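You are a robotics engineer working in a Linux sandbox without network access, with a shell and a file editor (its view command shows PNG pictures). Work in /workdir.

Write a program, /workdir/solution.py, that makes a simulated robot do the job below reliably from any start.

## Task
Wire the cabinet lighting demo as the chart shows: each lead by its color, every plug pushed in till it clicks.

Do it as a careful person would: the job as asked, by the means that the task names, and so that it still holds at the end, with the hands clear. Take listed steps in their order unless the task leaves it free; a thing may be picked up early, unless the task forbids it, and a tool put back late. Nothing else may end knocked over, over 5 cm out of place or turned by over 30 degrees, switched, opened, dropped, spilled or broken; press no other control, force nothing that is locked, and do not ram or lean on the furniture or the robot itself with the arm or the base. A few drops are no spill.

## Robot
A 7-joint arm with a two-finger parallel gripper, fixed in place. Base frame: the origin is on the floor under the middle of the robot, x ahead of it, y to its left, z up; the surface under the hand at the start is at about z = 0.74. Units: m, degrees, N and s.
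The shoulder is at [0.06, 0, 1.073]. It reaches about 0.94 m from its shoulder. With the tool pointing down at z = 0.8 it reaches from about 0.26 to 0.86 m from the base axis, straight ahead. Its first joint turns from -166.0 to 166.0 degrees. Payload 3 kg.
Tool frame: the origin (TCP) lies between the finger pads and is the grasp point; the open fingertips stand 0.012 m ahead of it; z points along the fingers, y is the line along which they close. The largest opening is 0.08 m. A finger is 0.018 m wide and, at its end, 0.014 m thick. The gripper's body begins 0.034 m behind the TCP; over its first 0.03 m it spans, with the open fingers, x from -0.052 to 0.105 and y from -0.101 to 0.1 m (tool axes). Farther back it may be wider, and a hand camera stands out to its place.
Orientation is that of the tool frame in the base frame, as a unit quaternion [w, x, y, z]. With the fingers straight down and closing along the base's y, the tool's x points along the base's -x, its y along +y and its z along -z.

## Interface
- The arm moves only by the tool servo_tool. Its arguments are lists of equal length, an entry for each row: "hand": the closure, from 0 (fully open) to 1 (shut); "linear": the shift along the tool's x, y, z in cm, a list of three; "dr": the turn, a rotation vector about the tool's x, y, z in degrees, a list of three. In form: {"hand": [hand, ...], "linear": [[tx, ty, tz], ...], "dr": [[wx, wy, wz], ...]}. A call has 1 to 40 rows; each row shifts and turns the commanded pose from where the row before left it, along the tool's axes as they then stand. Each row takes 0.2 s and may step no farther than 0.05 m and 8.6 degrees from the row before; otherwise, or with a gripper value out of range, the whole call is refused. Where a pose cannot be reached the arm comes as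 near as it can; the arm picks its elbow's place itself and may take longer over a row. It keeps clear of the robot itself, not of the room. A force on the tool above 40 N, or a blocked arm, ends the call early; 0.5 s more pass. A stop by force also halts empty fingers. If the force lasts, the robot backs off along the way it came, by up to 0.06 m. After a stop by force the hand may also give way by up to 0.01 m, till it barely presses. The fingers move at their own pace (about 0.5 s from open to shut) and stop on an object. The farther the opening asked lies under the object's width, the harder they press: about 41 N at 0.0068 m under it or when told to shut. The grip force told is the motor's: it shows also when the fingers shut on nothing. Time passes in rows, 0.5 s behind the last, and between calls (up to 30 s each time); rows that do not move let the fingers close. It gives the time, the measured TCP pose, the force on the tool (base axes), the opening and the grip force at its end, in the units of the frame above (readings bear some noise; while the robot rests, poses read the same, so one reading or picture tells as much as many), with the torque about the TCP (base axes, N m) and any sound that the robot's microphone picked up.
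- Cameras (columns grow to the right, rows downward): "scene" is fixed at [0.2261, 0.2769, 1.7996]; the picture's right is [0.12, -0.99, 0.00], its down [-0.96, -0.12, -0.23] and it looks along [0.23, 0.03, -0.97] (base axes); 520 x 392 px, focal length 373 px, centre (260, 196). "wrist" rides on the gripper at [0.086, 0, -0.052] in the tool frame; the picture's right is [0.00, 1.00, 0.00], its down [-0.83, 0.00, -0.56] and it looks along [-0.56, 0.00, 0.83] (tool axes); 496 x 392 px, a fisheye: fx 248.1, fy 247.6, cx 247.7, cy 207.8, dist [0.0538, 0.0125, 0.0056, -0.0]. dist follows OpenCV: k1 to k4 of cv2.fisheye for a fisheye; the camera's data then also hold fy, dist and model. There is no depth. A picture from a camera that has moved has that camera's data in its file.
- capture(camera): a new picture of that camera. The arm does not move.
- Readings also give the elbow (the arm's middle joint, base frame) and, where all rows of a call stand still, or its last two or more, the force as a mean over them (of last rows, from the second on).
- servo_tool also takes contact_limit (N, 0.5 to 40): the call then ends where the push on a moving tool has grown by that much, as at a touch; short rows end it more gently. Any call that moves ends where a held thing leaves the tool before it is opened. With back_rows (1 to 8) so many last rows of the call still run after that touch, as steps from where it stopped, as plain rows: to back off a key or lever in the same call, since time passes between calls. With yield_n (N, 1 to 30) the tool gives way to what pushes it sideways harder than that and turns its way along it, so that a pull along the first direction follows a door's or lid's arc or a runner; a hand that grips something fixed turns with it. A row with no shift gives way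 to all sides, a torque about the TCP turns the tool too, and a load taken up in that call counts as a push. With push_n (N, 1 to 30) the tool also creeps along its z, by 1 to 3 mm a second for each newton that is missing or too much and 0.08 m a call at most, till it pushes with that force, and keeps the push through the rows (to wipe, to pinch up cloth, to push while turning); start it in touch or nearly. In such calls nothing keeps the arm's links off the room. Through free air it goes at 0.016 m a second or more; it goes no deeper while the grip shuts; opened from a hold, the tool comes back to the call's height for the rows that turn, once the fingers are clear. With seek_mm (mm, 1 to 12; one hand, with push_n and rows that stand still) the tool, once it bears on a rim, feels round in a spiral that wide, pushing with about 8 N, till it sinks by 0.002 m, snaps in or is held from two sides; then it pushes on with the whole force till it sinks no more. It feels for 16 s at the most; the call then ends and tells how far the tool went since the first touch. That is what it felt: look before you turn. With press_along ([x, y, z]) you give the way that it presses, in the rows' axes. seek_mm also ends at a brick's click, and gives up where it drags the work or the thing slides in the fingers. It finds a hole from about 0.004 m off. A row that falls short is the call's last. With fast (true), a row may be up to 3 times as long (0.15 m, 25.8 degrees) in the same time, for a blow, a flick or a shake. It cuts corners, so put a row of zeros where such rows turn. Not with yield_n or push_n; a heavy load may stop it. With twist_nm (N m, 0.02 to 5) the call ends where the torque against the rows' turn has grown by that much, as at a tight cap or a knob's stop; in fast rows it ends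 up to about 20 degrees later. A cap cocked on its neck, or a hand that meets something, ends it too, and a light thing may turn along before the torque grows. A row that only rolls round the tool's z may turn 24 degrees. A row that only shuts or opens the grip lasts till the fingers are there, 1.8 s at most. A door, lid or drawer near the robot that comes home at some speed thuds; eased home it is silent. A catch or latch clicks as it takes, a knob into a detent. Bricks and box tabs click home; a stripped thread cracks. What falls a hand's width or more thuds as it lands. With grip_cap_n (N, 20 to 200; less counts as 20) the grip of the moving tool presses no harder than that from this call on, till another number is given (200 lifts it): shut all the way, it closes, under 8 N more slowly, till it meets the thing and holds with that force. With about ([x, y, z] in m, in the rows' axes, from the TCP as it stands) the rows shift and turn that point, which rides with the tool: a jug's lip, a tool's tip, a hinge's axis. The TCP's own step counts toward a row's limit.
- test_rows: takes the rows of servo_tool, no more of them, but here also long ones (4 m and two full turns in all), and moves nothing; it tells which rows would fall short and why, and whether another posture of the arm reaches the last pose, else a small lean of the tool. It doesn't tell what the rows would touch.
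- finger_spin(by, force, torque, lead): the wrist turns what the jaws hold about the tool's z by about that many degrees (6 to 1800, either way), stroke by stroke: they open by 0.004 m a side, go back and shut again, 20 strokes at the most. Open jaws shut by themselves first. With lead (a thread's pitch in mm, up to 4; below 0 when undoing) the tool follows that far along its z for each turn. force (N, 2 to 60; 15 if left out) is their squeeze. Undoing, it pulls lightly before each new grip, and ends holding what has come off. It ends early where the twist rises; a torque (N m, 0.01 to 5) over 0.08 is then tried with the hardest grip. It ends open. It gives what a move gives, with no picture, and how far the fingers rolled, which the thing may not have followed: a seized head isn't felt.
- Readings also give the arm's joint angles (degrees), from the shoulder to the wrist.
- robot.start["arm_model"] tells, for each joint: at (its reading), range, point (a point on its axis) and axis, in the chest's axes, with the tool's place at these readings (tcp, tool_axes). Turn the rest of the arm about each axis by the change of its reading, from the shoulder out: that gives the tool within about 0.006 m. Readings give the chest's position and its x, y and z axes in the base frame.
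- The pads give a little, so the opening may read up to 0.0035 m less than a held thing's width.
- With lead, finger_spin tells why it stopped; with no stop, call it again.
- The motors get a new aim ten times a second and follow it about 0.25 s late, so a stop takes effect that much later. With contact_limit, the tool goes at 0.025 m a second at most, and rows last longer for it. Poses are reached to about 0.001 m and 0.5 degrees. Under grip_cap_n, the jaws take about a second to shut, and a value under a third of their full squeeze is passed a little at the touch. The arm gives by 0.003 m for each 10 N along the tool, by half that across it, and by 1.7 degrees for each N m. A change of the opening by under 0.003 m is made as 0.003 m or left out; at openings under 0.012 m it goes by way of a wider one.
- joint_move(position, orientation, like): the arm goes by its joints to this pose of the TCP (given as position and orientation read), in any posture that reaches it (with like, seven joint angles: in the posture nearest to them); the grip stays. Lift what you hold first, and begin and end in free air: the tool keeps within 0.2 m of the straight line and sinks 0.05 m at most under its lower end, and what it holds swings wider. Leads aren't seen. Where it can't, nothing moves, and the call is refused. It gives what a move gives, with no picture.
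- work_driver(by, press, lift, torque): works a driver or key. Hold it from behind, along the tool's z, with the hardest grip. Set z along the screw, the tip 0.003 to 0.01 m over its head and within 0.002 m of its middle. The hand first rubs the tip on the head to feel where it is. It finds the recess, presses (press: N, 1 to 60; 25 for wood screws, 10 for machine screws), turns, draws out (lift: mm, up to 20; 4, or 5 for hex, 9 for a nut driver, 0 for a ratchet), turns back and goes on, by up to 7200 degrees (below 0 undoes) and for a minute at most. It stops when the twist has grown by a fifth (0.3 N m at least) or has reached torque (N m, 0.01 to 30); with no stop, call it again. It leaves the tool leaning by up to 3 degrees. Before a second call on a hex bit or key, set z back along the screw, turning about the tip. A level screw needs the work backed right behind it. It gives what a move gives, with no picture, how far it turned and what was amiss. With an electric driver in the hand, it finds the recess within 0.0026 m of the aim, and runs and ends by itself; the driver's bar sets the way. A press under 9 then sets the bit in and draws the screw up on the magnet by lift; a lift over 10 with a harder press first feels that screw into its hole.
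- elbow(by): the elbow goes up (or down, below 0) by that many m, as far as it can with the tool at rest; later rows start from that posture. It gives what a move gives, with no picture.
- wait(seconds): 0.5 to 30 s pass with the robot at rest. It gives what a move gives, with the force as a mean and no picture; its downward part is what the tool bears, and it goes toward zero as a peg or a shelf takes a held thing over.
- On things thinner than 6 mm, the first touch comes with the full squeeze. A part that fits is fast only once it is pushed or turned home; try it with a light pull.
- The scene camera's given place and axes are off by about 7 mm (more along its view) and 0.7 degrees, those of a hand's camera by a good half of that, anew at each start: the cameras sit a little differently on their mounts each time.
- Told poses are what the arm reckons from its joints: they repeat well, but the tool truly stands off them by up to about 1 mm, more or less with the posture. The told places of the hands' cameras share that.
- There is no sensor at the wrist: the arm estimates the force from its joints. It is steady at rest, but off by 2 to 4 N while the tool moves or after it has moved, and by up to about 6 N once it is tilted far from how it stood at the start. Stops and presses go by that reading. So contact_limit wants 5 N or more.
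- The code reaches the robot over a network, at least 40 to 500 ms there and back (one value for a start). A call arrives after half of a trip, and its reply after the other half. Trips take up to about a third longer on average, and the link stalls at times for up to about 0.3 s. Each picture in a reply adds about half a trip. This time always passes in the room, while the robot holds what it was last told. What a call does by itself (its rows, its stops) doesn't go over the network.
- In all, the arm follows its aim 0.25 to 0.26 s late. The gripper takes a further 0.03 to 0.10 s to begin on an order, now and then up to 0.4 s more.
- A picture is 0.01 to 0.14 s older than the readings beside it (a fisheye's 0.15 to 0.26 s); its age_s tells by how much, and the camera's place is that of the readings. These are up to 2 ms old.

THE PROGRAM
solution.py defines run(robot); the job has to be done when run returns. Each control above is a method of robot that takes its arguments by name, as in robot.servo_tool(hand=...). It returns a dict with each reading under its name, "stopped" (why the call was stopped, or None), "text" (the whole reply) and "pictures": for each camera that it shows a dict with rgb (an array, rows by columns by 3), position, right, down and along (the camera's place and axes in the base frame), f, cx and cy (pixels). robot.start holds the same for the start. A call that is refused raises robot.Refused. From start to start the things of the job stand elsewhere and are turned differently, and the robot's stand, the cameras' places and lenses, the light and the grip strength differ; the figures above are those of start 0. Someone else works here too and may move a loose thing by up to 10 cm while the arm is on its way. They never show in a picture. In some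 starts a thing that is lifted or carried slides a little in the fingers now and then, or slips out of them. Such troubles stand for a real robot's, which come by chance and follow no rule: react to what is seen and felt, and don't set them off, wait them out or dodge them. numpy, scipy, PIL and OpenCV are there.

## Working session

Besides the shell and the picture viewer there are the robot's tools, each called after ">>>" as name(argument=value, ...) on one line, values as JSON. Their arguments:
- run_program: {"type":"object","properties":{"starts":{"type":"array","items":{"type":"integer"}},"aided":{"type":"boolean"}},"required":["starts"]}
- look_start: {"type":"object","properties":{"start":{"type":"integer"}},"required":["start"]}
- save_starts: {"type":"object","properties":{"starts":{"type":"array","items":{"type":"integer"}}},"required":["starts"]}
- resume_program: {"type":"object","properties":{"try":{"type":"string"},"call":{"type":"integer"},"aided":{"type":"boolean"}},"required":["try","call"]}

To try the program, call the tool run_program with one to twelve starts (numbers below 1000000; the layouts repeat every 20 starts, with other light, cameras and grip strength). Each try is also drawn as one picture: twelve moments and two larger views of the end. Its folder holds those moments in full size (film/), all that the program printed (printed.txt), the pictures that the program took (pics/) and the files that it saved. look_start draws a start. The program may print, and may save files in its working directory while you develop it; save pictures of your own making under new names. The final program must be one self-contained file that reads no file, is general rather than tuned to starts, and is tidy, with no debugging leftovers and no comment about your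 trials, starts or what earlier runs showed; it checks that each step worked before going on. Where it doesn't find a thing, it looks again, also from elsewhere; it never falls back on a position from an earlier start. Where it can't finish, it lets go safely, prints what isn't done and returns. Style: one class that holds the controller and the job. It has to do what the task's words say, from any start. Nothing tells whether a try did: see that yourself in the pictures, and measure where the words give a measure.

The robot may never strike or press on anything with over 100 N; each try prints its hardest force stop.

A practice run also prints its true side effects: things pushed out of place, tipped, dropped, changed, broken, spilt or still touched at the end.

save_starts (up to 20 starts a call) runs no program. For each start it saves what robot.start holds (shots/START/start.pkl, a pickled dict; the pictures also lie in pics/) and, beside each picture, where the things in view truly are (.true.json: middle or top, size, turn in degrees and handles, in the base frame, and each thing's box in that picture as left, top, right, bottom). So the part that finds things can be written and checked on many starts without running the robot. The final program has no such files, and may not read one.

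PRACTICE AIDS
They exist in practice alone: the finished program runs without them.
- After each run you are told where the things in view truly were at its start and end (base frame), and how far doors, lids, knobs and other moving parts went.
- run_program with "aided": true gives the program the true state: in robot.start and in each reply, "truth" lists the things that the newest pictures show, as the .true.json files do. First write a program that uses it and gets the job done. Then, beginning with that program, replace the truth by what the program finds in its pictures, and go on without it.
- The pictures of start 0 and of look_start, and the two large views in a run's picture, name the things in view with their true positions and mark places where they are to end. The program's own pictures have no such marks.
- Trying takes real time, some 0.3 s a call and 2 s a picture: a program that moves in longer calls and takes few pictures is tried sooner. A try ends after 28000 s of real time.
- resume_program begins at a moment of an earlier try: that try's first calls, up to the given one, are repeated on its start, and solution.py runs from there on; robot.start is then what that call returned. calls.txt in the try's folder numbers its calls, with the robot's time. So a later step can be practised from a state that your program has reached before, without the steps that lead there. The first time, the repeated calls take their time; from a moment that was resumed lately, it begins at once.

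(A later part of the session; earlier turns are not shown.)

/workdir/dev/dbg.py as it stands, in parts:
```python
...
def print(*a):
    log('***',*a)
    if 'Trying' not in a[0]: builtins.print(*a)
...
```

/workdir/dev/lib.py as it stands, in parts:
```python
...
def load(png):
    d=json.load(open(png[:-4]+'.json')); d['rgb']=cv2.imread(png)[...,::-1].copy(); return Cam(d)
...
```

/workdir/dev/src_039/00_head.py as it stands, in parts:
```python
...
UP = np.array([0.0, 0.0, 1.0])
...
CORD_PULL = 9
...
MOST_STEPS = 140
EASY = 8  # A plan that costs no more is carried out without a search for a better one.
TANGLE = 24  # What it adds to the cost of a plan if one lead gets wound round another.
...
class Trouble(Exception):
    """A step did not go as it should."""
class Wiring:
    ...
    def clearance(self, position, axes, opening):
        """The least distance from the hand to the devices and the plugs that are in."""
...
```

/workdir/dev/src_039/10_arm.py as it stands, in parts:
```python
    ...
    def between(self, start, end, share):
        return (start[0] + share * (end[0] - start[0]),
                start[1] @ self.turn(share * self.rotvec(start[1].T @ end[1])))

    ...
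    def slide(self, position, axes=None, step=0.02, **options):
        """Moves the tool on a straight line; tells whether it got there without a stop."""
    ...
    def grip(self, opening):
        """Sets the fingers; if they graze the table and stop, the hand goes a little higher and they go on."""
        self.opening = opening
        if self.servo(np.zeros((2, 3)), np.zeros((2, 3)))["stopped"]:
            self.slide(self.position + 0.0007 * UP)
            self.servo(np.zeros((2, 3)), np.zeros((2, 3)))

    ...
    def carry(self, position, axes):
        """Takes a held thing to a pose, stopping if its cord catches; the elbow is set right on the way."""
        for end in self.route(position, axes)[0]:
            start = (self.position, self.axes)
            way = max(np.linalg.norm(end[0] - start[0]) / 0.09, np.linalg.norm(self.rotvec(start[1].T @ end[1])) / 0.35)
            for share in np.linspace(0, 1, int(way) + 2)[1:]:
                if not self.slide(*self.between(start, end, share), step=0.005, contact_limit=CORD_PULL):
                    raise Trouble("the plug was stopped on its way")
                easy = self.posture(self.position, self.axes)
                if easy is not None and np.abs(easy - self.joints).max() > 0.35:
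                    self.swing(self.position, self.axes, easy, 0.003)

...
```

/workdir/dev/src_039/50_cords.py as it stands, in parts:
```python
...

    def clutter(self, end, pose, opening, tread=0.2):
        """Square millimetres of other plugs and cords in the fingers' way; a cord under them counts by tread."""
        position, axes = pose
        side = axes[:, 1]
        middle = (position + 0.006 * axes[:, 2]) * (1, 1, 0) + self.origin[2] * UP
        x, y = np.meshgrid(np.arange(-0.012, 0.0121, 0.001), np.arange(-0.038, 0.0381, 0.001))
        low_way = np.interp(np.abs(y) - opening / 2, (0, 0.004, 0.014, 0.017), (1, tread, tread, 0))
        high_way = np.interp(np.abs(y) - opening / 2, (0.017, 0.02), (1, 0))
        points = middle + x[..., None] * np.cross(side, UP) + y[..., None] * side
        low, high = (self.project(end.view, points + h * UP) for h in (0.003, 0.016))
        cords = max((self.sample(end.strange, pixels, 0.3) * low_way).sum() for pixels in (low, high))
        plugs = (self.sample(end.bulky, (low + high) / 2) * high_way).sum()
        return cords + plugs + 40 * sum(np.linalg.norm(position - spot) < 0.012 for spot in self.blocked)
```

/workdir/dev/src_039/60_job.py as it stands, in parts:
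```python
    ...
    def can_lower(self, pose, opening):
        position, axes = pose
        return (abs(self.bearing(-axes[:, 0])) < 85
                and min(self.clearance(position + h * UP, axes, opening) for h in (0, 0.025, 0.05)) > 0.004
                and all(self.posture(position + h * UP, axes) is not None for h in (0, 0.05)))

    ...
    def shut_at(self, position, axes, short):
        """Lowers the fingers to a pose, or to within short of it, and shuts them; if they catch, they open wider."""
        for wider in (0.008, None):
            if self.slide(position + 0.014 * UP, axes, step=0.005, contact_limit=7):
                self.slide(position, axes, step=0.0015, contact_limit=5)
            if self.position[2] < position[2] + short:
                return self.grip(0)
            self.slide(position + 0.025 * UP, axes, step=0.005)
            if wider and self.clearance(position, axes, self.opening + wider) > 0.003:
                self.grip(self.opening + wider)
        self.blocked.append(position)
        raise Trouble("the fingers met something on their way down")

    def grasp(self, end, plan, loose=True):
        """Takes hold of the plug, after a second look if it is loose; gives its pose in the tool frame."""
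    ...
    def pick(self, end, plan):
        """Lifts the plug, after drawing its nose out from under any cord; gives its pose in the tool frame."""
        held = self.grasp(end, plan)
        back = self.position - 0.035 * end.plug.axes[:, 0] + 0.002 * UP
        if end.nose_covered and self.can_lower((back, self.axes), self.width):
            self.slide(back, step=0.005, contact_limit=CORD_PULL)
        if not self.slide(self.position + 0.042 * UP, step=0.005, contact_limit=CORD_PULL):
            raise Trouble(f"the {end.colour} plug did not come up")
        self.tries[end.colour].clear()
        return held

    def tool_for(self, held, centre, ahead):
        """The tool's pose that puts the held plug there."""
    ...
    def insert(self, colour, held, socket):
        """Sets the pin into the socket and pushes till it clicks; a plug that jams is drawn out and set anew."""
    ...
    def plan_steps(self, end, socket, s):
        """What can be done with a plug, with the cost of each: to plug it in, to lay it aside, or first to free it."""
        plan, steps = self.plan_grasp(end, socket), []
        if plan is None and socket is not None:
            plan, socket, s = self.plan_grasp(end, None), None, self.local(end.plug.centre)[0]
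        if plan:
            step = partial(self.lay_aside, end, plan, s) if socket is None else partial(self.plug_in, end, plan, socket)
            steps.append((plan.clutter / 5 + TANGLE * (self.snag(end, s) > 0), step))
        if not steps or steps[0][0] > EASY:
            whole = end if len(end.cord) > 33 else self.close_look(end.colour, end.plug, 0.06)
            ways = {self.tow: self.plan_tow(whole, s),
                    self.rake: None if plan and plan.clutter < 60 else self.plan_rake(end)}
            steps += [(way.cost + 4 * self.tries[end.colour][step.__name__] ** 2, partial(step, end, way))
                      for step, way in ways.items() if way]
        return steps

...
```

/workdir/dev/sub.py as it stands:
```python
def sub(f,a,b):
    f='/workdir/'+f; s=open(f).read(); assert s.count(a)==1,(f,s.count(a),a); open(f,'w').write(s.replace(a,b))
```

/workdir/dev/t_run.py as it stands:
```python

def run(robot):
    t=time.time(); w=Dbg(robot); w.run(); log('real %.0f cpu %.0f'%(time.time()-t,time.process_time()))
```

```bash
cd /workdir/dev && python3 - <<'E'
import pickle
R=pickle.load(open('replan.pkl','rb'))
for c,nose,cov,out,t,n in sorted(R,key=lambda r:-r[0][2]):
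    print(c[0][4:],c[1][:3],'cl',c[2],'STOP' if c[-1] else '', 'nose' if nose else '',cov,out,'tow',t,n)
E
cd /workdir; python3 dev/st.py | head -60; cat dev/dbg.py
```

```text
start1207 pur cl 306 STOP  {} [(306, 2, 25, 29), (323, 2, 25, 29), (341, 2, 25, 36)] tow 81.5 31
start1016 gre cl 149   {} [(149, 13, 25, 36), (150, 13, 25, 36), (152, 13, 25, 36)] tow 51.0 40
start1166 yel cl 114   {} [(114, 5, -25, 36), (114, 5, -25, 36), (114, 5, -25, 36)] tow None 4
start1214 gre cl 111   {} [(111, 9, 12, 31), (111, 9, 12, 31), (111, 9, 12, 31)] tow None 1
start1202 red cl 98   {} [(98, 13, 0, 19), (111, 13, 0, 19), (130, 5, -12, 31)] tow 39.8 40
start210 gre cl 97 STOP  {'o': 40} [(97, 2, 0, 19), (123, 2, 0, 19), (157, 5, 0, 26)] tow 37.4 40
start210 red cl 85  nose {} [None, None, None] tow 4.3 33
start1179 yel cl 67   {} [(67, 5, 0, 19), (76, 5, 0, 26), (76, 5, 0, 26)] tow None 32
start1139 yel cl 57   {} [(57, 5, 0, 19), (63, 2, 0, 26), (63, 2, 0, 26)] tow 36.3 32
start1016 red cl 46   {} [(46, 2, 0, 19), (92, 2, 0, 19), (134, 2, 0, 19)] tow 2.1 40
start1207 ora cl 45   {} [(45, 2, 0, 26), (45, 2, 0, 26), (45, 2, 0, 26)] tow 10.2 36
start201 gre cl 39 STOP  {'r': 40} [(39, 2, 0, 19), (92, 2, 0, 19), (138, 5, 12, 31)] tow 3.7 40
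start1166 pur cl 39 STOP  {} [(39, 2, 0, 19), (101, 2, 0, 19), (135, 2, -25, 29)] tow 3.2 40
start227 ora cl 38   {} [(38, 2, 0, 26), (38, 2, 0, 26), (38, 2, 0, 26)] tow 7.6 37
start1007 ora cl 37   {} [(37, 2, 0, 26), (37, 2, 0, 26), (37, 2, 0, 26)] tow 7.6 37
start1018 gre cl 37   {} [(37, 2, 0, 19), (74, 2, 0, 19), (87, 2, 25, 29)] tow None 40
start1214 gre cl 37 STOP nose {} [(37, 5, 0, 19), (80, 5, 12, 24), (126, 5, 12, 31)] tow 2.4 40
start210 red cl 34 STOP nose {} [(34, 13, 0, 19), (66, 13, 0, 19), (104, 5, -12, 31)] tow 1.4 40
start1026 pur cl 34   {} [(34, 2, 0, 19), (85, 2, 0, 19), (102, 9, -25, 36)] tow 3.2 40
start215 gre cl 31   {} [(31, 5, 0, 26), (47, 13, 0, 19), (79, 13, 0, 19)] tow 1.7 40
start227 gre cl 30 STOP  {} [(30, 13, 0, 19), (83, 13, 0, 19), (133, 13, 12, 31)] tow 49.8 8
start1005 blu cl 30   {} [(30, 2, 0, 19), (73, 2, 0, 19), (84, 13, -25, 36)] tow 10.5 40
start1015 gre cl 30   {} [(30, 5, 0, 26), (44, 13, 0, 19), (74, 13, 0, 19)] tow 1.7 40
start1007 gre cl 29   {} [(29, 13, 0, 19), (85, 13, 0, 19), (142, 13, 0, 19)] tow 47.1 10
start1004 pur cl 28   {'y': 136} [(28, 2, 0, 26), (63, 2, 0, 19), (77, 2, 25, 29)] tow 44.8 40
start238 gre cl 27   {} [(27, 2, 0, 19), (68, 2, 0, 19), (81, 2, 25, 29)] tow None 40
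start1201 red cl 26  nose {} [(26, 5, 0, 19), (77, 5, 0, 26), (102, 13, 0, 19)] tow 1.7 19
start1207 gre cl 26   {} [(26, 5, 0, 19), (83, 5, 0, 26), (128, 5, 0, 26)] tow 7.0 35
start1179 pur cl 24   {} [(24, 2, 0, 26), (44, 2, 0, 19), (73, 2, 0, 19)] tow 10.8 40
start1000 blu cl 24   {} [(24, 5, 0, 26), (59, 5, 0, 26), (95, 5, 0, 26)] tow 31.1 40
start1007 ora cl 24 STOP  {} [(24, 5, 0, 26), (59, 5, 0, 26), (96, 5, 0, 26)] tow 3.7 37
start250 yel cl 23   {'p': 48} [(23, 5, 0, 26), (33, 2, 0, 19), (55, 2, 0, 19)] tow 3.5 36
start233 red cl 23 STOP nose {} [(23, 13, 0, 26), (39, 13, 0, 19), (65, 13, 0, 19)] tow 1.4 40
start231 red cl 22   {} [(22, 5, 0, 26), (35, 2, 0, 19), (58, 2, 0, 19)] tow 2.9 40
start1015 yel cl 22 STOP  {'p': 28} [(22, 2, 0, 19), (47, 2, 0, 19), (54, 2, -12, 24)] tow 1.6 38
start1206 pur cl 22   {} [(22, 2, 0, 19), (56, 2, 0, 19), (92, 2, 0, 19)] tow 3.1 40
start1213 red cl 22  nose {} [(22, 13, 12, 31), (23, 13, 12, 31), (25, 13, 12, 31)] tow 1.3 40
start200 blu cl 21   {} [(21, 5, 0, 26), (56, 5, 0, 26), (94, 5, 0, 26)] tow 30.1 40
start211 red cl 21   {} [(21, 5, 0, 26), (43, 5, 0, 19), (65, 2, 0, 19)] tow 3.1 40
start227 red cl 21 STOP  {} [(21, 5, 0, 26), (18, 13, 0, 19), (30, 13, 0, 19)] tow 1.5 40
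start1031 red cl 21   {} [(21, 5, 0, 26), (40, 5, 0, 19), (61, 2, 0, 19)] tow 3.0 40
start1003 red cl 21   {} [(21, 13, -12, 31), (64, 13, -12, 31), (107, 13, -12, 31)] tow 3.5 40
start1007 red cl 21  nose {} [(21, 13, 0, 19), (59, 13, 0, 19), (97, 13, 0, 19)] tow 1.9 40
start1211 red cl 21   {} [(21, 5, 0, 26), (46, 5, 0, 19), (71, 2, 0, 19)] tow 3.1 40
start1213 blu cl 21   {'r': 44} [(21, 5, -25, 36), (27, 5, -25, 29), (41, 5, -25, 29)] tow 2.2 39
start1041 gre cl 20   {} [(20, 13, 0, 19), (22, 13, 0, 19), (23, 13, 0, 19)] tow 1.5 40
start1191 red cl 20 STOP nose {} [(20, 5, 0, 26), (36, 5, 0, 19), (54, 2, 0, 19)] tow 3.0 40
start201 gre cl 18   {} [(18, 13, 0, 19), (19, 13, 0, 19), (20, 13, 0, 19)] tow 1.5 40
start1010 blu cl 18  nose {} [(18, 13, 0, 19), (45, 13, 0, 19), (37, 13, -25, 29)] tow 1.3 40
start223 blu cl 17   {} [(17, 13, 25, 29), (32, 13, 25, 29), (53, 13, 25, 29)] tow 1.8 32
start236 ora cl 17 STOP  {} [(17, 5, 0, 26), (18, 13, 0, 19), (30, 13, 0, 19)] tow 1.6 40
start250 blu cl 17  nose {} [(17, 13, 0, 19), (43, 13, 0, 19), (35, 13, -25, 29)] tow 1.3 38
start1179 red cl 17 STOP nose {} [(17, 13, 0, 26), (11, 13, 0, 19), (12, 13, 0, 19)] tow 1.9 14
start1207 gre cl 17   {} [(17, 5, 0, 19), (27, 2, 0, 19), (46, 2, 0, 19)] tow 3.8 40
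start210 blu cl 16 STOP  {'g': 40} [(16, 5, 0, 19), (38, 2, 0, 19), (36, 2, -25, 29)] tow 2.2 37
start214 red cl 16 STOP  {} [(16, 2, 0, 19), (45, 2, 0, 19), (71, 2, 0, 19)] tow 4.5 40
start1026 gre cl 16  nose {} [(16, 9, 0, 26), (20, 13, 0, 19), (34, 13, 0, 19)] tow 1.3 40
start1139 red cl 16   {} [(16, 2, 0, 26), (26, 2, 0, 19), (40, 2, 0, 19)] tow 4.5 40
start1201 red cl 16 STOP nose {} [(16, 2, 0, 19), (42, 2, 0, 19), (68, 2, 0, 19)] tow 2.6 40
start223 red cl 15   {} [(15, 2, 12, 31), (17, 2, 12, 24), (27, 2, 12, 24)] tow 1.7 40
start230 yel cl 15   {'p': 44} [(15, 5, 0, 19), (45, 5, 0, 19), (72, 5, 0, 19)] tow 3.4 34
start230 red cl 15  nose {} [(15, 13, 0, 19), (9, 13, 25, 36), (13, 13, 25, 36)] tow 1.2 40
start250 red cl 15  nose {} [(15, 13, 0, 26), (2, 13, 25, 36), (2, 13, 25, 36)] tow 1.2 40
start1026 blu cl 15   {'r': 32} [(15, 2, 0, 26), (11, 2, 12, 24), (18, 2, 12, 24)] tow 2.2 40
start1008 yel cl 15   {} [(15, 5, 0, 26), (8, 13, 0, 19), (1, 13, -25, 36)] tow 1.1 40
start1012 gre cl 15  nose {} [(15, 13, 0, 19), (42, 13, 0, 19), (70, 13, 0, 19)] tow 1.8 40
start1016 gre cl 15   {'r': 156, 'b': 148} [(15, 2, -12, 24), (20, 2, -12, 24), (24, 2, -12, 24)] tow 71.0 40
start210 yel cl 14   {'p': 44} [(14, 5, 0, 19), (42, 5, 0, 19), (68, 5, 0, 19)] tow 3.5 35
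start226 blu cl 14   {'r': 32} [(14, 2, 0, 26), (10, 2, 12, 24), (17, 2, 12, 24)] tow 2.2 40
start226 gre cl 14   {} [(14, 5, 0, 26), (3, 13, 0, 19), (5, 13, 0, 19)] tow 1.3 40
start227 gre cl 14   {} [(12, 2, 0, 26), (15, 2, 12, 24), (24, 2, 12, 24)] tow 3.7 40
start230 blu cl 14  nose {} [(14, 13, 0, 19), (38, 13, 0, 19), (22, 13, -25, 29)] tow 1.1 36
start236 yel cl 14   {} [(14, 5, 0, 26), (5, 13, 0, 19), (8, 13, 0, 19)] tow 1.1 40
start1166 blu cl 14   {'r': 32} [(14, 2, 0, 26), (12, 2, 12, 24), (16, 2, 12, 24)] tow 2.2 40
start1166 gre cl 14   {} [(14, 5, 0, 26), (2, 13, 0, 19), (4, 13, 0, 19)] tow 1.3 40
start1010 yel cl 14 STOP  {'p': 48} [(14, 5, 0, 19), (42, 5, 0, 19), (67, 5, 0, 19)] tow 3.5 38
start1010 red cl 14  nose {} [(14, 13, 0, 26), (3, 13, 25, 36), (4, 13, 25, 36)] tow 1.3 40
start223 yel cl 13   {} [(13, 5, 0, 26), (6, 13, 0, 19), (0, 13, -25, 36)] tow 1.1 40
start226 yel cl 13   {} [(13, 5, 0, 19), (31, 2, 0, 19), (50, 2, 0, 19)] tow 13.6 40
start1206 yel cl 13 STOP  {} [(13, 2, 0, 26), (22, 2, 0, 19), (36, 2, 0, 19)] tow 1.7 40
start1207 pur cl 13 STOP  {} [(13, 2, 0, 19), (38, 5, 0, 19), (60, 5, 0, 19)] tow 2.1 40
start1209 yel cl 13  nose {} [(13, 5, 0, 26), (13, 13, 0, 26), (9, 13, 0, 19)] tow 1.1 36
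start210 red cl 12  nose {} [(12, 13, 0, 26), (5, 13, -25, 36), (5, 13, -25, 36)] tow 1.7 40
start213 blu cl 12  nose {} [(12, 9, 0, 26), (13, 13, 0, 19), (21, 13, 0, 19)] tow 1.3 40
start215 gre cl 12   {} [(12, 5, 0, 26), (3, 9, 0, 19), (5, 9, 0, 19)] tow 1.4 40
start215 yel cl 12  nose {} [(12, 13, 0, 19), (2, 13, -25, 36), (4, 13, -25, 36)] tow 1.1 37
start237 red cl 12 STOP  {} [(12, 2, 0, 26), (14, 2, 0, 19), (23, 2, 0, 19)] tow 2.3 40
start1017 ora cl 12   {} [(12, 9, 0, 19), (28, 9, 0, 19), (45, 9, 0, 19)] tow 23.8 37
start1206 red cl 12  nose {} [(12, 13, 0, 26), (15, 13, 0, 19), (24, 13, 0, 19)] tow 1.6 40
start1213 blu cl 12  nose {} [(12, 9, 0, 26), (11, 13, 0, 19), (18, 13, 0, 19)] tow 1.3 40
start1179 red cl 11   {} [(11, 5, 0, 26), (8, 2, 0, 19), (9, 2, 0, 19)] tow 4.5 40
start233 blu cl 11  nose {} [(11, 9, 0, 26), (11, 13, 0, 19), (18, 13, 0, 19)] tow 1.3 40
start1015 gre cl 11   {} [(11, 5, 0, 26), (3, 9, 0, 19), (5, 9, 0, 19)] tow 1.4 40
start1206 gre cl 11 STOP  {'b': 92} [(11, 5, 0, 26), (6, 2, 0, 19), (9, 2, 0, 19)] tow 41.0 32
start219 red cl 10   {} [(10, 13, 0, 26), (3, 13, 0, 19), (4, 13, 0, 19)] tow 1.6 15
start237 ora cl 10 STOP  {} [(10, 5, 0, 26), (8, 2, 0, 19), (11, 2, 0, 19)] tow 4.9 40
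start1017 ora cl 10   {} [(10, 5, 0, 26), (8, 2, 0, 19), (12, 2, 0, 19)] tow 4.8 40
start1217 ora cl 10   {} [(10, 5, 0, 26), (9, 2, 0, 19), (13, 2, 0, 19)] tow 4.9 40
start226 yel cl 9 STOP  {'p': 92} [(9, 9, -12, 31), (8, 2, -25, 29), (14, 2, -25, 29)] tow 30.1 40
start1026 gre cl 9   {} [(9, 5, 0, 26), (5, 13, 0, 26), (3, 9, 0, 19)] tow 1.3 40
start1049 yel cl 9  nose {} [(9, 9, 0, 26), (16, 13, 0, 26), (0, 13, -25, 36)] tow 1.1 37
start1207 red cl 9   {} [(9, 5, 0, 19), (8, 13, 0, 19), (13, 13, 0, 19)] tow 1.5 40
start209 red cl 8  nose {} [(8, 5, 0, 26), (8, 5, 0, 26), (8, 5, 0, 26)] tow 1.9 22
start209 yel cl 8  nose {} [(8, 9, 0, 26), (14, 13, 0, 26), (0, 13, -25, 36)] tow 1.1 40
start1139 red cl 8  nose {} [(8, 13, 0, 26), (3, 13, 0, 19), (3, 13, 0, 19)] tow 1.3 13
start1000 gre cl 8 STOP  {} [(8, 5, 0, 19), (16, 2, 0, 19), (27, 2, 0, 19)] tow 5.3 40
start1004 red cl 8  nose {} [(8, 5, 0, 26), (9, 5, 0, 26), (9, 5, 0, 26)] tow 4.1 26
start1007 red cl 8   {} [(8, 5, 0, 19), (6, 13, 0, 19), (10, 13, 0, 19)] tow 1.4 40
start1201 blu cl 8   {} [(8, 5, 0, 26), (3, 13, 0, 26), (6, 13, 0, 26)] tow 2.5 40
start1217 ora cl 8   {} [(8, 9, 0, 19), (23, 9, 0, 19), (38, 9, 0, 19)] tow 25.3 37
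start214 red cl 7   {} [(7, 5, 0, 26), (7, 5, 0, 26), (7, 5, 0, 26)] tow 1.3 31
start237 ora cl 7   {} [(7, 9, 0, 19), (22, 9, 0, 19), (40, 5, 0, 19)] tow 21.4 37
start1005 yel cl 7   {} [(7, 5, 0, 26), (0, 13, 0, 26), (1, 13, 0, 26)] tow 1.1 33
start1012 red cl 7 STOP  {} [(7, 2, 0, 26), (9, 2, 0, 19), (2, 2, -25, 36)] tow 6.4 40
start1016 red cl 7  nose {} [(7, 5, 0, 26), (7, 5, 0, 26), (7, 5, 0, 26)] tow 1.7 14
start1207 ora cl 7   {} [(7, 13, 12, 31), (1, 13, 25, 36), (2, 13, 25, 36)] tow 1.8 40
start1213 gre cl 7   {} [(7, 5, 0, 19), (21, 5, 0, 19), (32, 2, 0, 19)] tow 5.3 38
start1216 red cl 7  nose {} [(7, 5, 0, 26), (7, 5, 0, 26), (7, 5, 0, 26)] tow 2.0 11
start224 yel cl 6   {} [(6, 5, 0, 26), (0, 13, 0, 26), (0, 13, 0, 26)] tow 1.2 39
start226 red cl 6  nose {} [(6, 5, 0, 26), (0, 13, 0, 26), (1, 13, 0, 26)] tow 2.4 40
start1026 red cl 6  nose {} [(6, 5, 0, 26), (5, 9, 0, 26), (1, 13, 0, 26)] tow 2.7 40
start1166 red cl 6  nose {} [(6, 5, 0, 26), (5, 9, 0, 26), (2, 13, 0, 26)] tow 3.0 40
start1007 yel cl 6  nose {} [(6, 13, 0, 26), (4, 13, -12, 31), (0, 9, -25, 36)] tow 1.4 36
start1007 gre cl 6   {} [(6, 5, 0, 26), (6, 5, 0, 19), (10, 5, 0, 19)] tow 4.1 40
start1015 pur cl 6   {} [(6, 13, 12, 31), (7, 13, 12, 31), (7, 13, 12, 31)] tow 2.5 40
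start1214 red cl 6  nose {} [(6, 5, 0, 26), (6, 5, 0, 26), (6, 5, 0, 26)] tow 1.3 29
start201 red cl 5  nose {} [(5, 5, 0, 26), (5, 5, 0, 26), (5, 5, 0, 26)] tow 2.0 22
start225 red cl 5  nose {} [(5, 5, 0, 26), (2, 9, 0, 26), (2, 9, 0, 26)] tow 1.8 40
start227 yel cl 5  nose {} [(5, 13, 0, 26), (3, 13, -12, 31), (5, 13, -12, 31)] tow 1.4 36
start236 red cl 5  nose {} [(5, 5, 0, 26), (5, 5, 0, 26), (5, 5, 0, 26)] tow 1.9 14
start1174 red cl 5   {} [(5, 5, 0, 26), (5, 5, 0, 26), (5, 5, 0, 26)] tow 2.0 24
start1010 blu cl 5  nose {} [(5, 5, 0, 26), (4, 9, 0, 26), (0, 13, 0, 26)] tow 1.1 32
start1204 yel cl 5   {} [(5, 5, 0, 26), (4, 9, 0, 26), (0, 13, 0, 26)] tow 1.2 39
start1207 ora cl 5   {} [(5, 5, 0, 26), (5, 5, 0, 26), (5, 5, 0, 26)] tow 1.9 40
start237 blu cl 4   {'r': 148} [(4, 5, 0, 26), (2, 2, 0, 26), (4, 2, 0, 26)] tow 3.1 40
start1032 red cl 4   {} [(4, 5, 0, 26), (4, 2, 0, 26), (6, 2, 0, 26)] tow 4.8 40
start1041 red cl 4  nose {} [(4, 5, 0, 26), (4, 5, 0, 26), (4, 5, 0, 26)] tow 1.7 22
start1049 red cl 4   {} [(4, 5, 0, 26), (4, 5, 0, 26), (4, 5, 0, 26)] tow 1.3 20
start1016 ora cl 4   {} [(4, 5, 0, 19), (13, 5, 0, 19), (9, 13, 0, 19)] tow 1.6 40
start1017 blu cl 4   {'r': 148} [(4, 5, 0, 26), (3, 2, 0, 26), (4, 2, 0, 26)] tow 3.1 40
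start1209 red cl 4   {} [(4, 5, 0, 26), (4, 5, 0, 26), (4, 5, 0, 26)] tow 1.5 18
start1214 red cl 4  nose {} [(4, 5, 0, 26), (4, 5, 0, 26), (4, 5, 0, 26)] tow 1.7 21
start1217 blu cl 4   {'r': 148} [(4, 5, 0, 26), (2, 2, 0, 26), (3, 2, 0, 26)] tow 3.1 40
start1217 red cl 4   {} [(4, 5, 0, 26), (5, 2, 0, 26), (8, 2, 0, 26)] tow 13.1 40
start212 red cl 3   {} [(3, 5, 0, 26), (3, 5, 0, 26), (3, 5, 0, 26)] tow 1.3 30
start213 red cl 3   {} [(3, 5, 0, 26), (6, 5, 0, 26), (8, 5, 0, 26)] tow 1.6 40
start215 red cl 3   {} [(3, 5, 0, 26), (3, 5, 0, 26), (3, 5, 0, 26)] tow 1.6 34
start1026 yel cl 3   {} [(3, 2, 0, 26), (10, 2, 0, 26), (1, 2, 12, 31)] tow 2.3 40
start1032 red cl 3   {} [(3, 5, 0, 26), (3, 5, 0, 26), (3, 5, 0, 26)] tow 1.3 29
start1166 gre cl 3  nose {} [(3, 5, 0, 26), (0, 9, 0, 26), (0, 9, 0, 26)] tow 1.8 40
start1191 gre cl 3  nose {} [(3, 9, 0, 26), (1, 13, 0, 26), (1, 13, 0, 26)] tow 1.1 38
start1000 gre cl 3   {} [(3, 13, 0, 26), (5, 13, 0, 26), (7, 13, 0, 26)] tow 1.2 40
start1005 gre cl 3   {} [(3, 5, 0, 26), (1, 9, 0, 26), (2, 9, 0, 26)] tow None 40
start1206 red cl 3  nose {} [(3, 5, 0, 26), (2, 9, 0, 26), (2, 9, 0, 26)] tow 2.8 40
start1207 gre cl 3  nose {} [(3, 9, 0, 26), (0, 13, 0, 26), (0, 13, 0, 26)] tow 1.2 35
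start1209 ora cl 3   {} [(3, 5, 0, 26), (2, 9, 0, 26), (4, 9, 0, 26)] tow 1.4 40
start1214 red cl 3  nose {} [(3, 5, 0, 26), (6, 5, 0, 26), (10, 5, 0, 26)] tow 3.1 40
1405 grasps 162 tows
clutter hist [(0, 1164), (5, 63), (10, 47), (15, 33), (20, 28), (25, 14), (30, 15), (35, 9), (40, 4), (45, 3), (50, 2), (55, 1), (60, 22)]
widths [('w10.7', 1), ('w10.8', 2), ('w10.9', 76), ('w11.0', 258), ('w11.1', 352), ('w11.2', 478), ('w11.3', 153), ('w11.4', 43), ('w11.5', 13), ('w11.6', 5), ('w14.3', 3), ('w14.6', 1), ('w15.0', 5), ('w15.3', 5)]
020_start117 (5, 78, 5, 0, 26) ['S(w27 h26)', 'S(w34 h27)', 'the fingers met something on the']
020_start117 (9, 93, 5, 0, 26) ['the green plug is no longer wher']
020_start89 (2, 33, 5, 0, 19) ['S(w19 h23)', 'S(w27 h18)', 'w11.1 h17.5']
020_start91 (0, 18, 5, 0, 26) ['w11.4 h15.6']
020_start91 (2, 30, 9, 0, 26) ['w11.4 h15.8', 'nose']
020_start91 (0, 37, 5, 0, 26) ['w11.4 h15.8']
020_start91 (0, 45, 5, 0, 26) ['w11.4 h15.5']
020_start91 (0, 53, 5, 0, 26) ['w11.4 h15.2']
020_start96 (0, 44, 5, 0, 26) ['w11.4 h16.0']
020_start97 (36, 47, 2, 25, 29) ['S(w29 h21)', 'w11.2 h17.0']
020_start97 (1, 58, 9, 0, 26) ['w15.3 h19.9', 'the fingers did not get the red ']
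020_start97 (23, 60, 5, 0, 26) ['S(w25 h19)', 'w11.1 h18.9']
020_start97 (14, 93, 5, 0, 26) ['S(w27 h18)', 'w11.1 h18.1']
020_start97 (98, 157, 2, -12, 24) ['w11.4 h18.1', 'S(w11 h60)', 'the plug was stopped on its way.', 'S(w11 h60)', 'S(w11 h30)']
020_start97 (26, 161, 5, 0, 19) ['the red plug is no longer where ']
020_start97 (27, 164, 5, 0, 19) ['the red plug is no longer where ']
020_start97 (27, 167, 5, 0, 19) ['the red plug is no longer where ']
020_start97 (28, 170, 5, 0, 19) ['the red plug is no longer where ']
020_start97 (27, 173, 5, 0, 19) ['the red plug is no longer where ']
020_start97 (26, 176, 5, 0, 19) ['the red plug is no longer where ']
020_start97 (26, 179, 5, 0, 19) ['w11.4 h20.2', 'S(w11 h60)', 'the plug was stopped on its way.', 'S(w11 h62)', 'S(w11 h61)']
020_start97 (23, 232, 5, 0, 26) ['S(w24 h18)', 'w11.1 h17.9']
022_start103 (0, 65, 5, 0, 26) ['S(w24 h16)', 'w11.3 h15.9']
022_start104 TOW ['S(w16 h16)', 'S(w24 h16)', 'the fingers met something on the']
022_start106 TOW ['S(w16 h15)', 'w2.8 h13.0', 'S(w3 h19)']
022_start110 TOW ['S(w16 h16)', 'S(w24 h16)', 'the fingers met something on the']
022_start116 (16, 54, 5, 0, 26) ['S(w27 h17)', 'w11.0 h17.6']
022_start118 (0, 45, 5, 0, 26) ['w11.5 h16.5']
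022_start126 (16, 53, 13, -25, 29) ['S(w29 h19)', 'w11.0 h19.3']
022_start126 (10, 60, 5, 0, 26) ['S(w27 h19)', 'w11.2 h18.7']
022_start126 TOW ['S(w16 h13)', 'w2.0 h12.9']
022_start126 (0, 72, 9, 0, 26) ['w11.4 h19.4']
022_start126 (0, 72, 9, 0, 26) ['w11.4 h37.4', 'S(w11 h38)']
022_start127 (30, 61, 2, 0, 26) ['S(w27 h18)', 'w11.1 h18.0']
022_start137 (10, 54, 5, 0, 26) ['S(w27 h17)', 'w11.0 h17.3']
022_start137 TOW ['S(w16 h25)', 'w2.3 h12.8']
022_start177 (35, 27, 2, 0, 19) ['S(w19 h19)', 'w11.1 h19.0']
022_start177 (10, 54, 5, 0, 26) ['S(w27 h18)', 'w11.1 h18.5']
022_start177 TOW ['S(w16 h13)', 'w1.8 h13.6']
022_start177 TOW ['S(w16 h13)', 'w2.2 h13.5']
022_start177 (4, 67, 5, 0, 26) ['S(w27 h18)', 'w11.1 h18.4']
023_start201 (39, 33, 2, 0, 19) ['S(w19 h18)', 'w11.1 h17.9']
023_start208 (1, 42, 5, 0, 26) ['w11.5 h15.9']
023_start209 (0, 18, 5, 0, 26) ['w11.4 h15.6']
023_start209 (0, 22, 5, 0, 26) ['w11.4 h15.7']
023_start209 (2, 33, 5, 0, 19) ['w11.4 h15.1']
023_start209 (0, 43, 5, 0, 26) ['w11.4 h15.3']
023_start209 (8, 46, 5, 0, 26) ['w11.4 h17.4', 'nose']
023_start209 (2, 50, 5, 0, 26) ['w11.4 h16.1']
023_start209 (0, 54, 5, 0, 26) ['w11.4 h14.9']
023_start210 TOW ['S(w16 h16)', 'S(w24 h16)', 'the fingers met something on the']
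023_start210 (97, 48, 2, 0, 19) ['S(w19 h17)', 'w11.2 h17.7']
023_start210 (16, 56, 5, 0, 19) ['S(w19 h18)', 'w11.2 h18.2']
023_start210 (34, 72, 13, 0, 19) ['S(w19 h23)', 'S(w27 h17)', 'w11.2 h16.6', 'nose']
023_start210 (12, 78, 13, 0, 26) ['w11.4 h37.5', 'nose']
023_start212 (0, 14, 5, 0, 26) ['w11.4 h17.0']
023_start214 (16, 42, 2, 0, 19) ['S(w19 h18)', 'w10.9 h17.4']

import pickle, time, builtins
PIN_TIP=0.024
LOG=open('log.txt','w',buffering=1)
def log(*a): builtins.print(*a,file=LOG)
def print(*a):
    log('***',*a)
    if 'Trying' not in a[0]: builtins.print(*a)
class Dbg(Wiring):
    n=0
    def look(self,camera='wrist'):
        v=super().look(camera); Dbg.n+=1; v.id=Dbg.n
        d=dict(v.__dict__); d['rgb']=v.rgb.astype(np.uint8)
        pickle.dump((d,self.state()),open('v%03d.pkl'%Dbg.n,'wb'))
        return v
    def state(self): return {k:getattr(self,k) for k in ('mount','white','origin','row','sockets','wanted','plugged','loose','lies_under','shifts','tries','setbacks','doubtful','blocked','clicked','pushes','put_off','deepest')}
    def take(self,r):
        self.clock=r.get('clock'); self.force=np.array(r.get('mean force',r['force']))
        if r.get('stopped') and 'sank' not in r['stopped']: log('  STOP t%.0f'%self.clock,r['stopped'][11:70],'w',r['grip_width'],'F',r['force'],self.local(r['position']).round(3))
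        if r.get('heard') and r['heard']!='snap': log('  HEARD t%.0f'%self.clock,r['heard'])
        return super().take(r)
    def adjust(self,v,s):
        e=super().adjust(v,s); log('adjust %.2f'%e,[len(x) for x in s],(self.mount*1e3).round(1),self.origin.round(4),'%.2f'%np.degrees(np.arctan2(self.row[1,1],self.row[0,1]))); return e
    def row_guess(self,v):
        g=super().row_guess(v); log('row %.2f'%g[0],g[1].round(3),np.degrees(g[2]).round(1)); return g
    def chart_readings(self,v):
        R=super().chart_readings(v); log('chart',[(''.join(c[0] for c in k),n) for k,n in R.most_common(3)]); return R
    def P(self,p): return '(%.3f %.3f b%.0f f%.2f s%.2f)'%(*self.local(p.centre)[:2],self.bearing(p.axes[:,0]),p.fit,getattr(p,'score',0))
    def scan(self,*a):
        super().scan(*a); log('scan',a,'v%d'%Dbg.n,{c[0]:[self.local(p)[:2].round(2).tolist() for p in L] for c,L in self.loose.items()}); log('under',{k[0]:''.join(x[0] for x in v) for k,v in self.lies_under.items() if v})
    def find_lead(self,c):
        plugs,v=super().find_lead(c); log('%s t%.0f v%d'%(c.upper(),self.clock,v.id),*[self.P(p) for p in plugs]); return plugs,v
    def plan_grasp(self,end,socket):
        p=super().plan_grasp(end,socket)
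        log(' take',self.P(end.plug),'v%d'%end.view.id,'->',socket,'cord',len(end.cord),{k:int(v*1e3) for k,v in end.covers.items()},p and 'clut %.0f tilt %d back %.0f sw %d op %.0f'%(p.clutter,p.tilt,p.back*1e3,p.swivel,p.opening*1e3)); return p
    def plan_tow(self,end,s):
        p=super().plan_tow(end,s); log(' tow snag %.3f'%self.snag(end,s),p and ('%.1f op%.0f'%(p.cost,p.opening*1e3),self.local(p.pose[0]).round(3),((p.goal[0]-p.pose[0])@self.row).round(3),self.local(p.plug.centre).round(3))); return p
    def plan_rake(self,end):
        p=super().plan_rake(end)
        if p: log(' rake','%.1f'%p.cost,self.local(p.pose[0]).round(3),(p.pull@self.row).round(3))
        return p
    def rake(self,e,p): log('  RAKE'); return super().rake(e,p)
    def tow(self,e,p): log('  TOW'); return super().tow(e,p)
    def fit_plug(self,views,c,g,l,held=False):
        p=super().fit_plug(views,c,g,l,held); self.last_fit=p.fit
        if len(views)==2: log('  hover v%d'%Dbg.n,((p.centre-g.centre)@g.axes*1e3).round(1),np.degrees(self.rotvec(g.axes.T@p.axes)).round(0),'fit %.2f'%p.fit)
        return p
    def grip(self,o):
        super().grip(o)
        if o==0: log('  shut w%.1f h%.1f'%(self.width*1e3,self.local(self.position)[2]*1e3))
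    def lay_aside(self,end,plan,s):
        log(' aside %.3f'%s); return super().lay_aside(end,plan,s)
    def check_hold(self,c,held):
        h=super().check_hold(c,held); self.held=h
        log('  hold v%d d'%Dbg.n,((h.centre-held.centre)@held.axes*1e3).round(1),np.degrees(self.rotvec(held.axes.T@h.axes)).round(1),'fit %.2f'%self.last_fit,'w',self.width,'F',(self.force@self.row).round(0))
        pickle.dump((held,h,c),open('h%03d.pkl'%Dbg.n,'wb')); return h
    def insert(self,c,held,socket):
        self.socket=socket; return super().insert(c,held,socket)
    def tip(self): return ((self.position+self.axes@(self.held.centre+PIN_TIP*self.held.axes[:,0])-self.sockets[self.socket])@self.row*1e3).round(1)
    def pushed(self,name,f,x):
        a=self.tip(); t=self.clock; c=self.clicks; f(x)
        log('  '+name,a,'->',self.tip(),'%.1fs'%(self.clock-t),(self.force@self.row).round(0),'OK' if self.clicks>c else 'NO SNAP')
    def push(self,x): self.pushed('push',super().push,x)
    def seek(self,x): self.pushed('seek',super().seek,x)
    def grasp(self,end,plan,**k):
        self.held=super().grasp(end,plan,**k)
        if end.nose_covered: log('  nose')
        return self.held
    def reseat(self,c,k): self.socket=k; return super().reseat(c,k)
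    def seating(self,k):
        p,view=super().seating(k)
        log(' seat',k,'v%d'%view.id,*(['None'] if p is None else [((p.centre-self.seated(k).centre)@self.row*1e3).round(1),'b%.0f fit %.2f'%(self.bearing(p.axes[:,0]),p.fit),'rel %.2f'%((p.out-self.deepest[k])*1e3)])); return p,viewException ignored on flushing sys.stdout:
BrokenPipeError: [Errno 32] Broken pipe
```

```bash
cd /workdir && cp -r src dev/src_040 && python3 - <<'E'
import sys; sys.path.insert(0,'dev')
from sub import sub
sub('src/60_job.py','''        """Lowers the fingers to a pose, or to within short of it, and shuts them; if they catch, they open wider."""
        for wider in (0.008, None):
            if self.slide(position + 0.014 * UP, axes, step=0.005, contact_limit=7):
                self.slide(position, axes, step=0.0015, contact_limit=5)
            if self.position[2] < position[2] + short:
                return self.grip(0)
            self.slide(position + 0.025 * UP, axes, step=0.005)
            if wider and self.clearance(position, axes, self.opening + wider) > 0.003:
                self.grip(self.opening + wider)
        self.blocked.append(position)
        raise Trouble("the fingers met something on their way down")
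''','''        """Lowers the fingers to a pose, or to within short of it, and shuts them."""
        if self.slide(position + 0.014 * UP, axes, step=0.005, contact_limit=7):
            self.slide(position, axes, step=0.0015, contact_limit=5)
        if self.position[2] > position[2] + short:
            self.slide(position + 0.025 * UP, axes, step=0.005)
            self.blocked.append(position)
            raise Trouble("the fingers met something on their way down")
        self.grip(0)
''')
sub('src/60_job.py','''        held = self.grasp(end, plan)
        back = self.position - 0.035 * end.plug.axes[:, 0] + 0.002 * UP
        if end.nose_covered and self.can_lower((back, self.axes), self.width):
            self.slide(back, step=0.005, contact_limit=CORD_PULL)
        if not self.slide(self.position + 0.042 * UP, step=0.005, contact_limit=CORD_PULL):
            raise Trouble(f"the {end.colour} plug did not come up")
''','''        held = self.grasp(end, plan)
        start = self.position
        back = start - 0.035 * end.plug.axes[:, 0] + 0.002 * UP
        way = [back] if end.nose_covered and self.can_lower((back, self.axes), self.width) else []
        for position in way + [(way or [start])[0] + 0.042 * UP]:
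            if not self.slide(position, step=0.005, contact_limit=CORD_PULL):
                self.slide(start + 0.001 * UP, step=0.005, contact_limit=CORD_PULL)
                self.blocked.append(start)
                raise Trouble(f"the {end.colour} plug did not come free")
''')
sub('src/60_job.py','plan.clutter < 60','plan.clutter < 100')
sub('src/50_cords.py','tread=0.2','tread=0.6')
sub('src/00_head.py','EASY = 8','EASY = 4')
sub('src/10_arm.py','''                if not self.slide(*self.between(start, end, share), step=0.005, contact_limit=CORD_PULL):
                    raise Trouble("the plug was stopped on its way")
''','''                before = (self.position, self.axes)
                if not self.slide(*self.between(start, end, share), step=0.005, contact_limit=CORD_PULL):
                    self.slide(*before, step=0.005, contact_limit=CORD_PULL)
                    raise Trouble("the plug was stopped on its way")
''')
E
grep -n "nose" runs/0[23]*/log.txt -A1 | grep STOP | head -20
```

```text
runs/020_start97/log.txt-389-  STOP t1722 row 12: the force on the tool changed by as much as was ask w 0.0112 F [0.6, -0.9, 1.0] [ 0.736 -0.024  0.038]
runs/020_start97/log.txt-440-  STOP t1887 row 12: the force on the tool changed by as much as was ask w 0.0113 F [1.4, -1.6, 1.3] [ 0.79  -0.02   0.035]
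runs/020_start99/log.txt-138-  STOP t734 row 13: the force on the tool changed by as much as was ask w 0.0113 F [-5.8, 0.0, 1.3] [ 0.789 -0.021  0.036]
runs/022_start105/log.txt-138-  STOP t807 row 10: the force on the tool changed by as much as was ask w 0.0112 F [-1.9, 0.6, 1.8] [ 0.679 -0.022  0.037]
runs/022_start110/log.txt-173-  STOP t1031 row 12: the force on the tool changed by as much as was ask w 0.0112 F [1.4, 0.3, 1.3] [ 0.07  -0.019  0.04 ]
runs/022_start110/log.txt-245-  STOP t1302 row 9: the force on the tool changed by as much as was aske w 0.0113 F [0.1, -1.1, 1.7] [ 0.79  -0.02   0.035]
runs/022_start126/log.txt-161-  STOP t997 row 11: the force on the tool changed by as much as was ask w 0.0112 F [-1.2, -1.8, 1.2] [ 0.069 -0.02   0.04 ]
runs/022_start127/log.txt-148-  STOP t772 row 11: the force on the tool changed by as much as was ask w 0.0111 F [0.8, -2.7, 0.7] [ 0.445 -0.018  0.038]
runs/023_start201/log.txt-140-  STOP t743 row 11: the force on the tool changed by as much as was ask w 0.0111 F [-1.5, 0.9, 2.5] [ 0.487 -0.019  0.04 ]
runs/023_start213/log.txt-29-  STOP t160 row 11: the force on the tool changed by as much as was ask w 0.0113 F [0.5, 0.9, 0.9] [ 0.647 -0.109  0.016]
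runs/024_start224/log.txt-175-  STOP t887 row 10: the force on the tool changed by as much as was ask w 0.0109 F [-0.1, -1.5, -0.7] [ 0.734 -0.027  0.04 ]
runs/024_start224/log.txt-194-  STOP t942 row 10: the force on the tool changed by as much as was ask w 0.0109 F [-0.2, -2.9, -0.5] [ 0.069 -0.019  0.04 ]
runs/024_start226/log.txt-160-  STOP t1023 row 12: the force on the tool changed by as much as was ask w 0.011 F [-3.3, 1.0, 3.6] [ 0.069 -0.02   0.041]
runs/024_start227/log.txt-151-  STOP t829 row 9: the force on the tool changed by as much as was aske w 0.011 F [-0.9, 0.2, 3.9] [ 0.444 -0.02   0.04 ]
runs/024_start227/log.txt-170-  STOP t894 row 10: the force on the tool changed by as much as was ask w 0.011 F [-3.6, -0.8, 2.2] [ 0.68  -0.027  0.04 ]
runs/024_start231/log.txt-124-  STOP t634 row 10: the force on the tool changed by as much as was ask w 0.0109 F [-0.4, -0.4, 4.0] [ 0.68  -0.027  0.041]
runs/024_start237/log.txt-67-  STOP t405 row 11: the force on the tool changed by as much as was ask w 0.0109 F [-0.8, 2.2, 1.9] [ 0.234 -0.105  0.017]
runs/036_start1179/log.txt-151-  STOP t763 row 14: the force on the tool changed by as much as was ask w 0.0111 F [0.4, -2.4, 0.2] [ 0.792 -0.024  0.041]
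runs/037_start1007/log.txt-165-  STOP t830 row 10: the force on the tool changed by as much as was ask w 0.011 F [-0.5, 0.1, 0.5] [ 0.444 -0.02   0.04 ]
runs/038_start1016/log.txt-35-  STOP t1375 row 11: the force on the tool changed by as much as was ask w 0.0111 F [-1.3, -0.9, 3.8] [ 0.68  -0.028  0.04 ]
```

```bash
cd /workdir && python3 - <<'E'
import sys; sys.path.insert(0,'dev')
from sub import sub
sub('src/60_job.py','''        way = [back] if end.nose_covered and self.can_lower((back, self.axes), self.width) else []
        for position in way + [(way or [start])[0] + 0.042 * UP]:
''','''        covered = end.nose_covered and self.can_lower((back, self.axes), self.width)
        for position in [back, back + 0.042 * UP] if covered else [start + 0.042 * UP]:
''')
E
./build.sh dev/t_run.py
```

```text
(no output)
```

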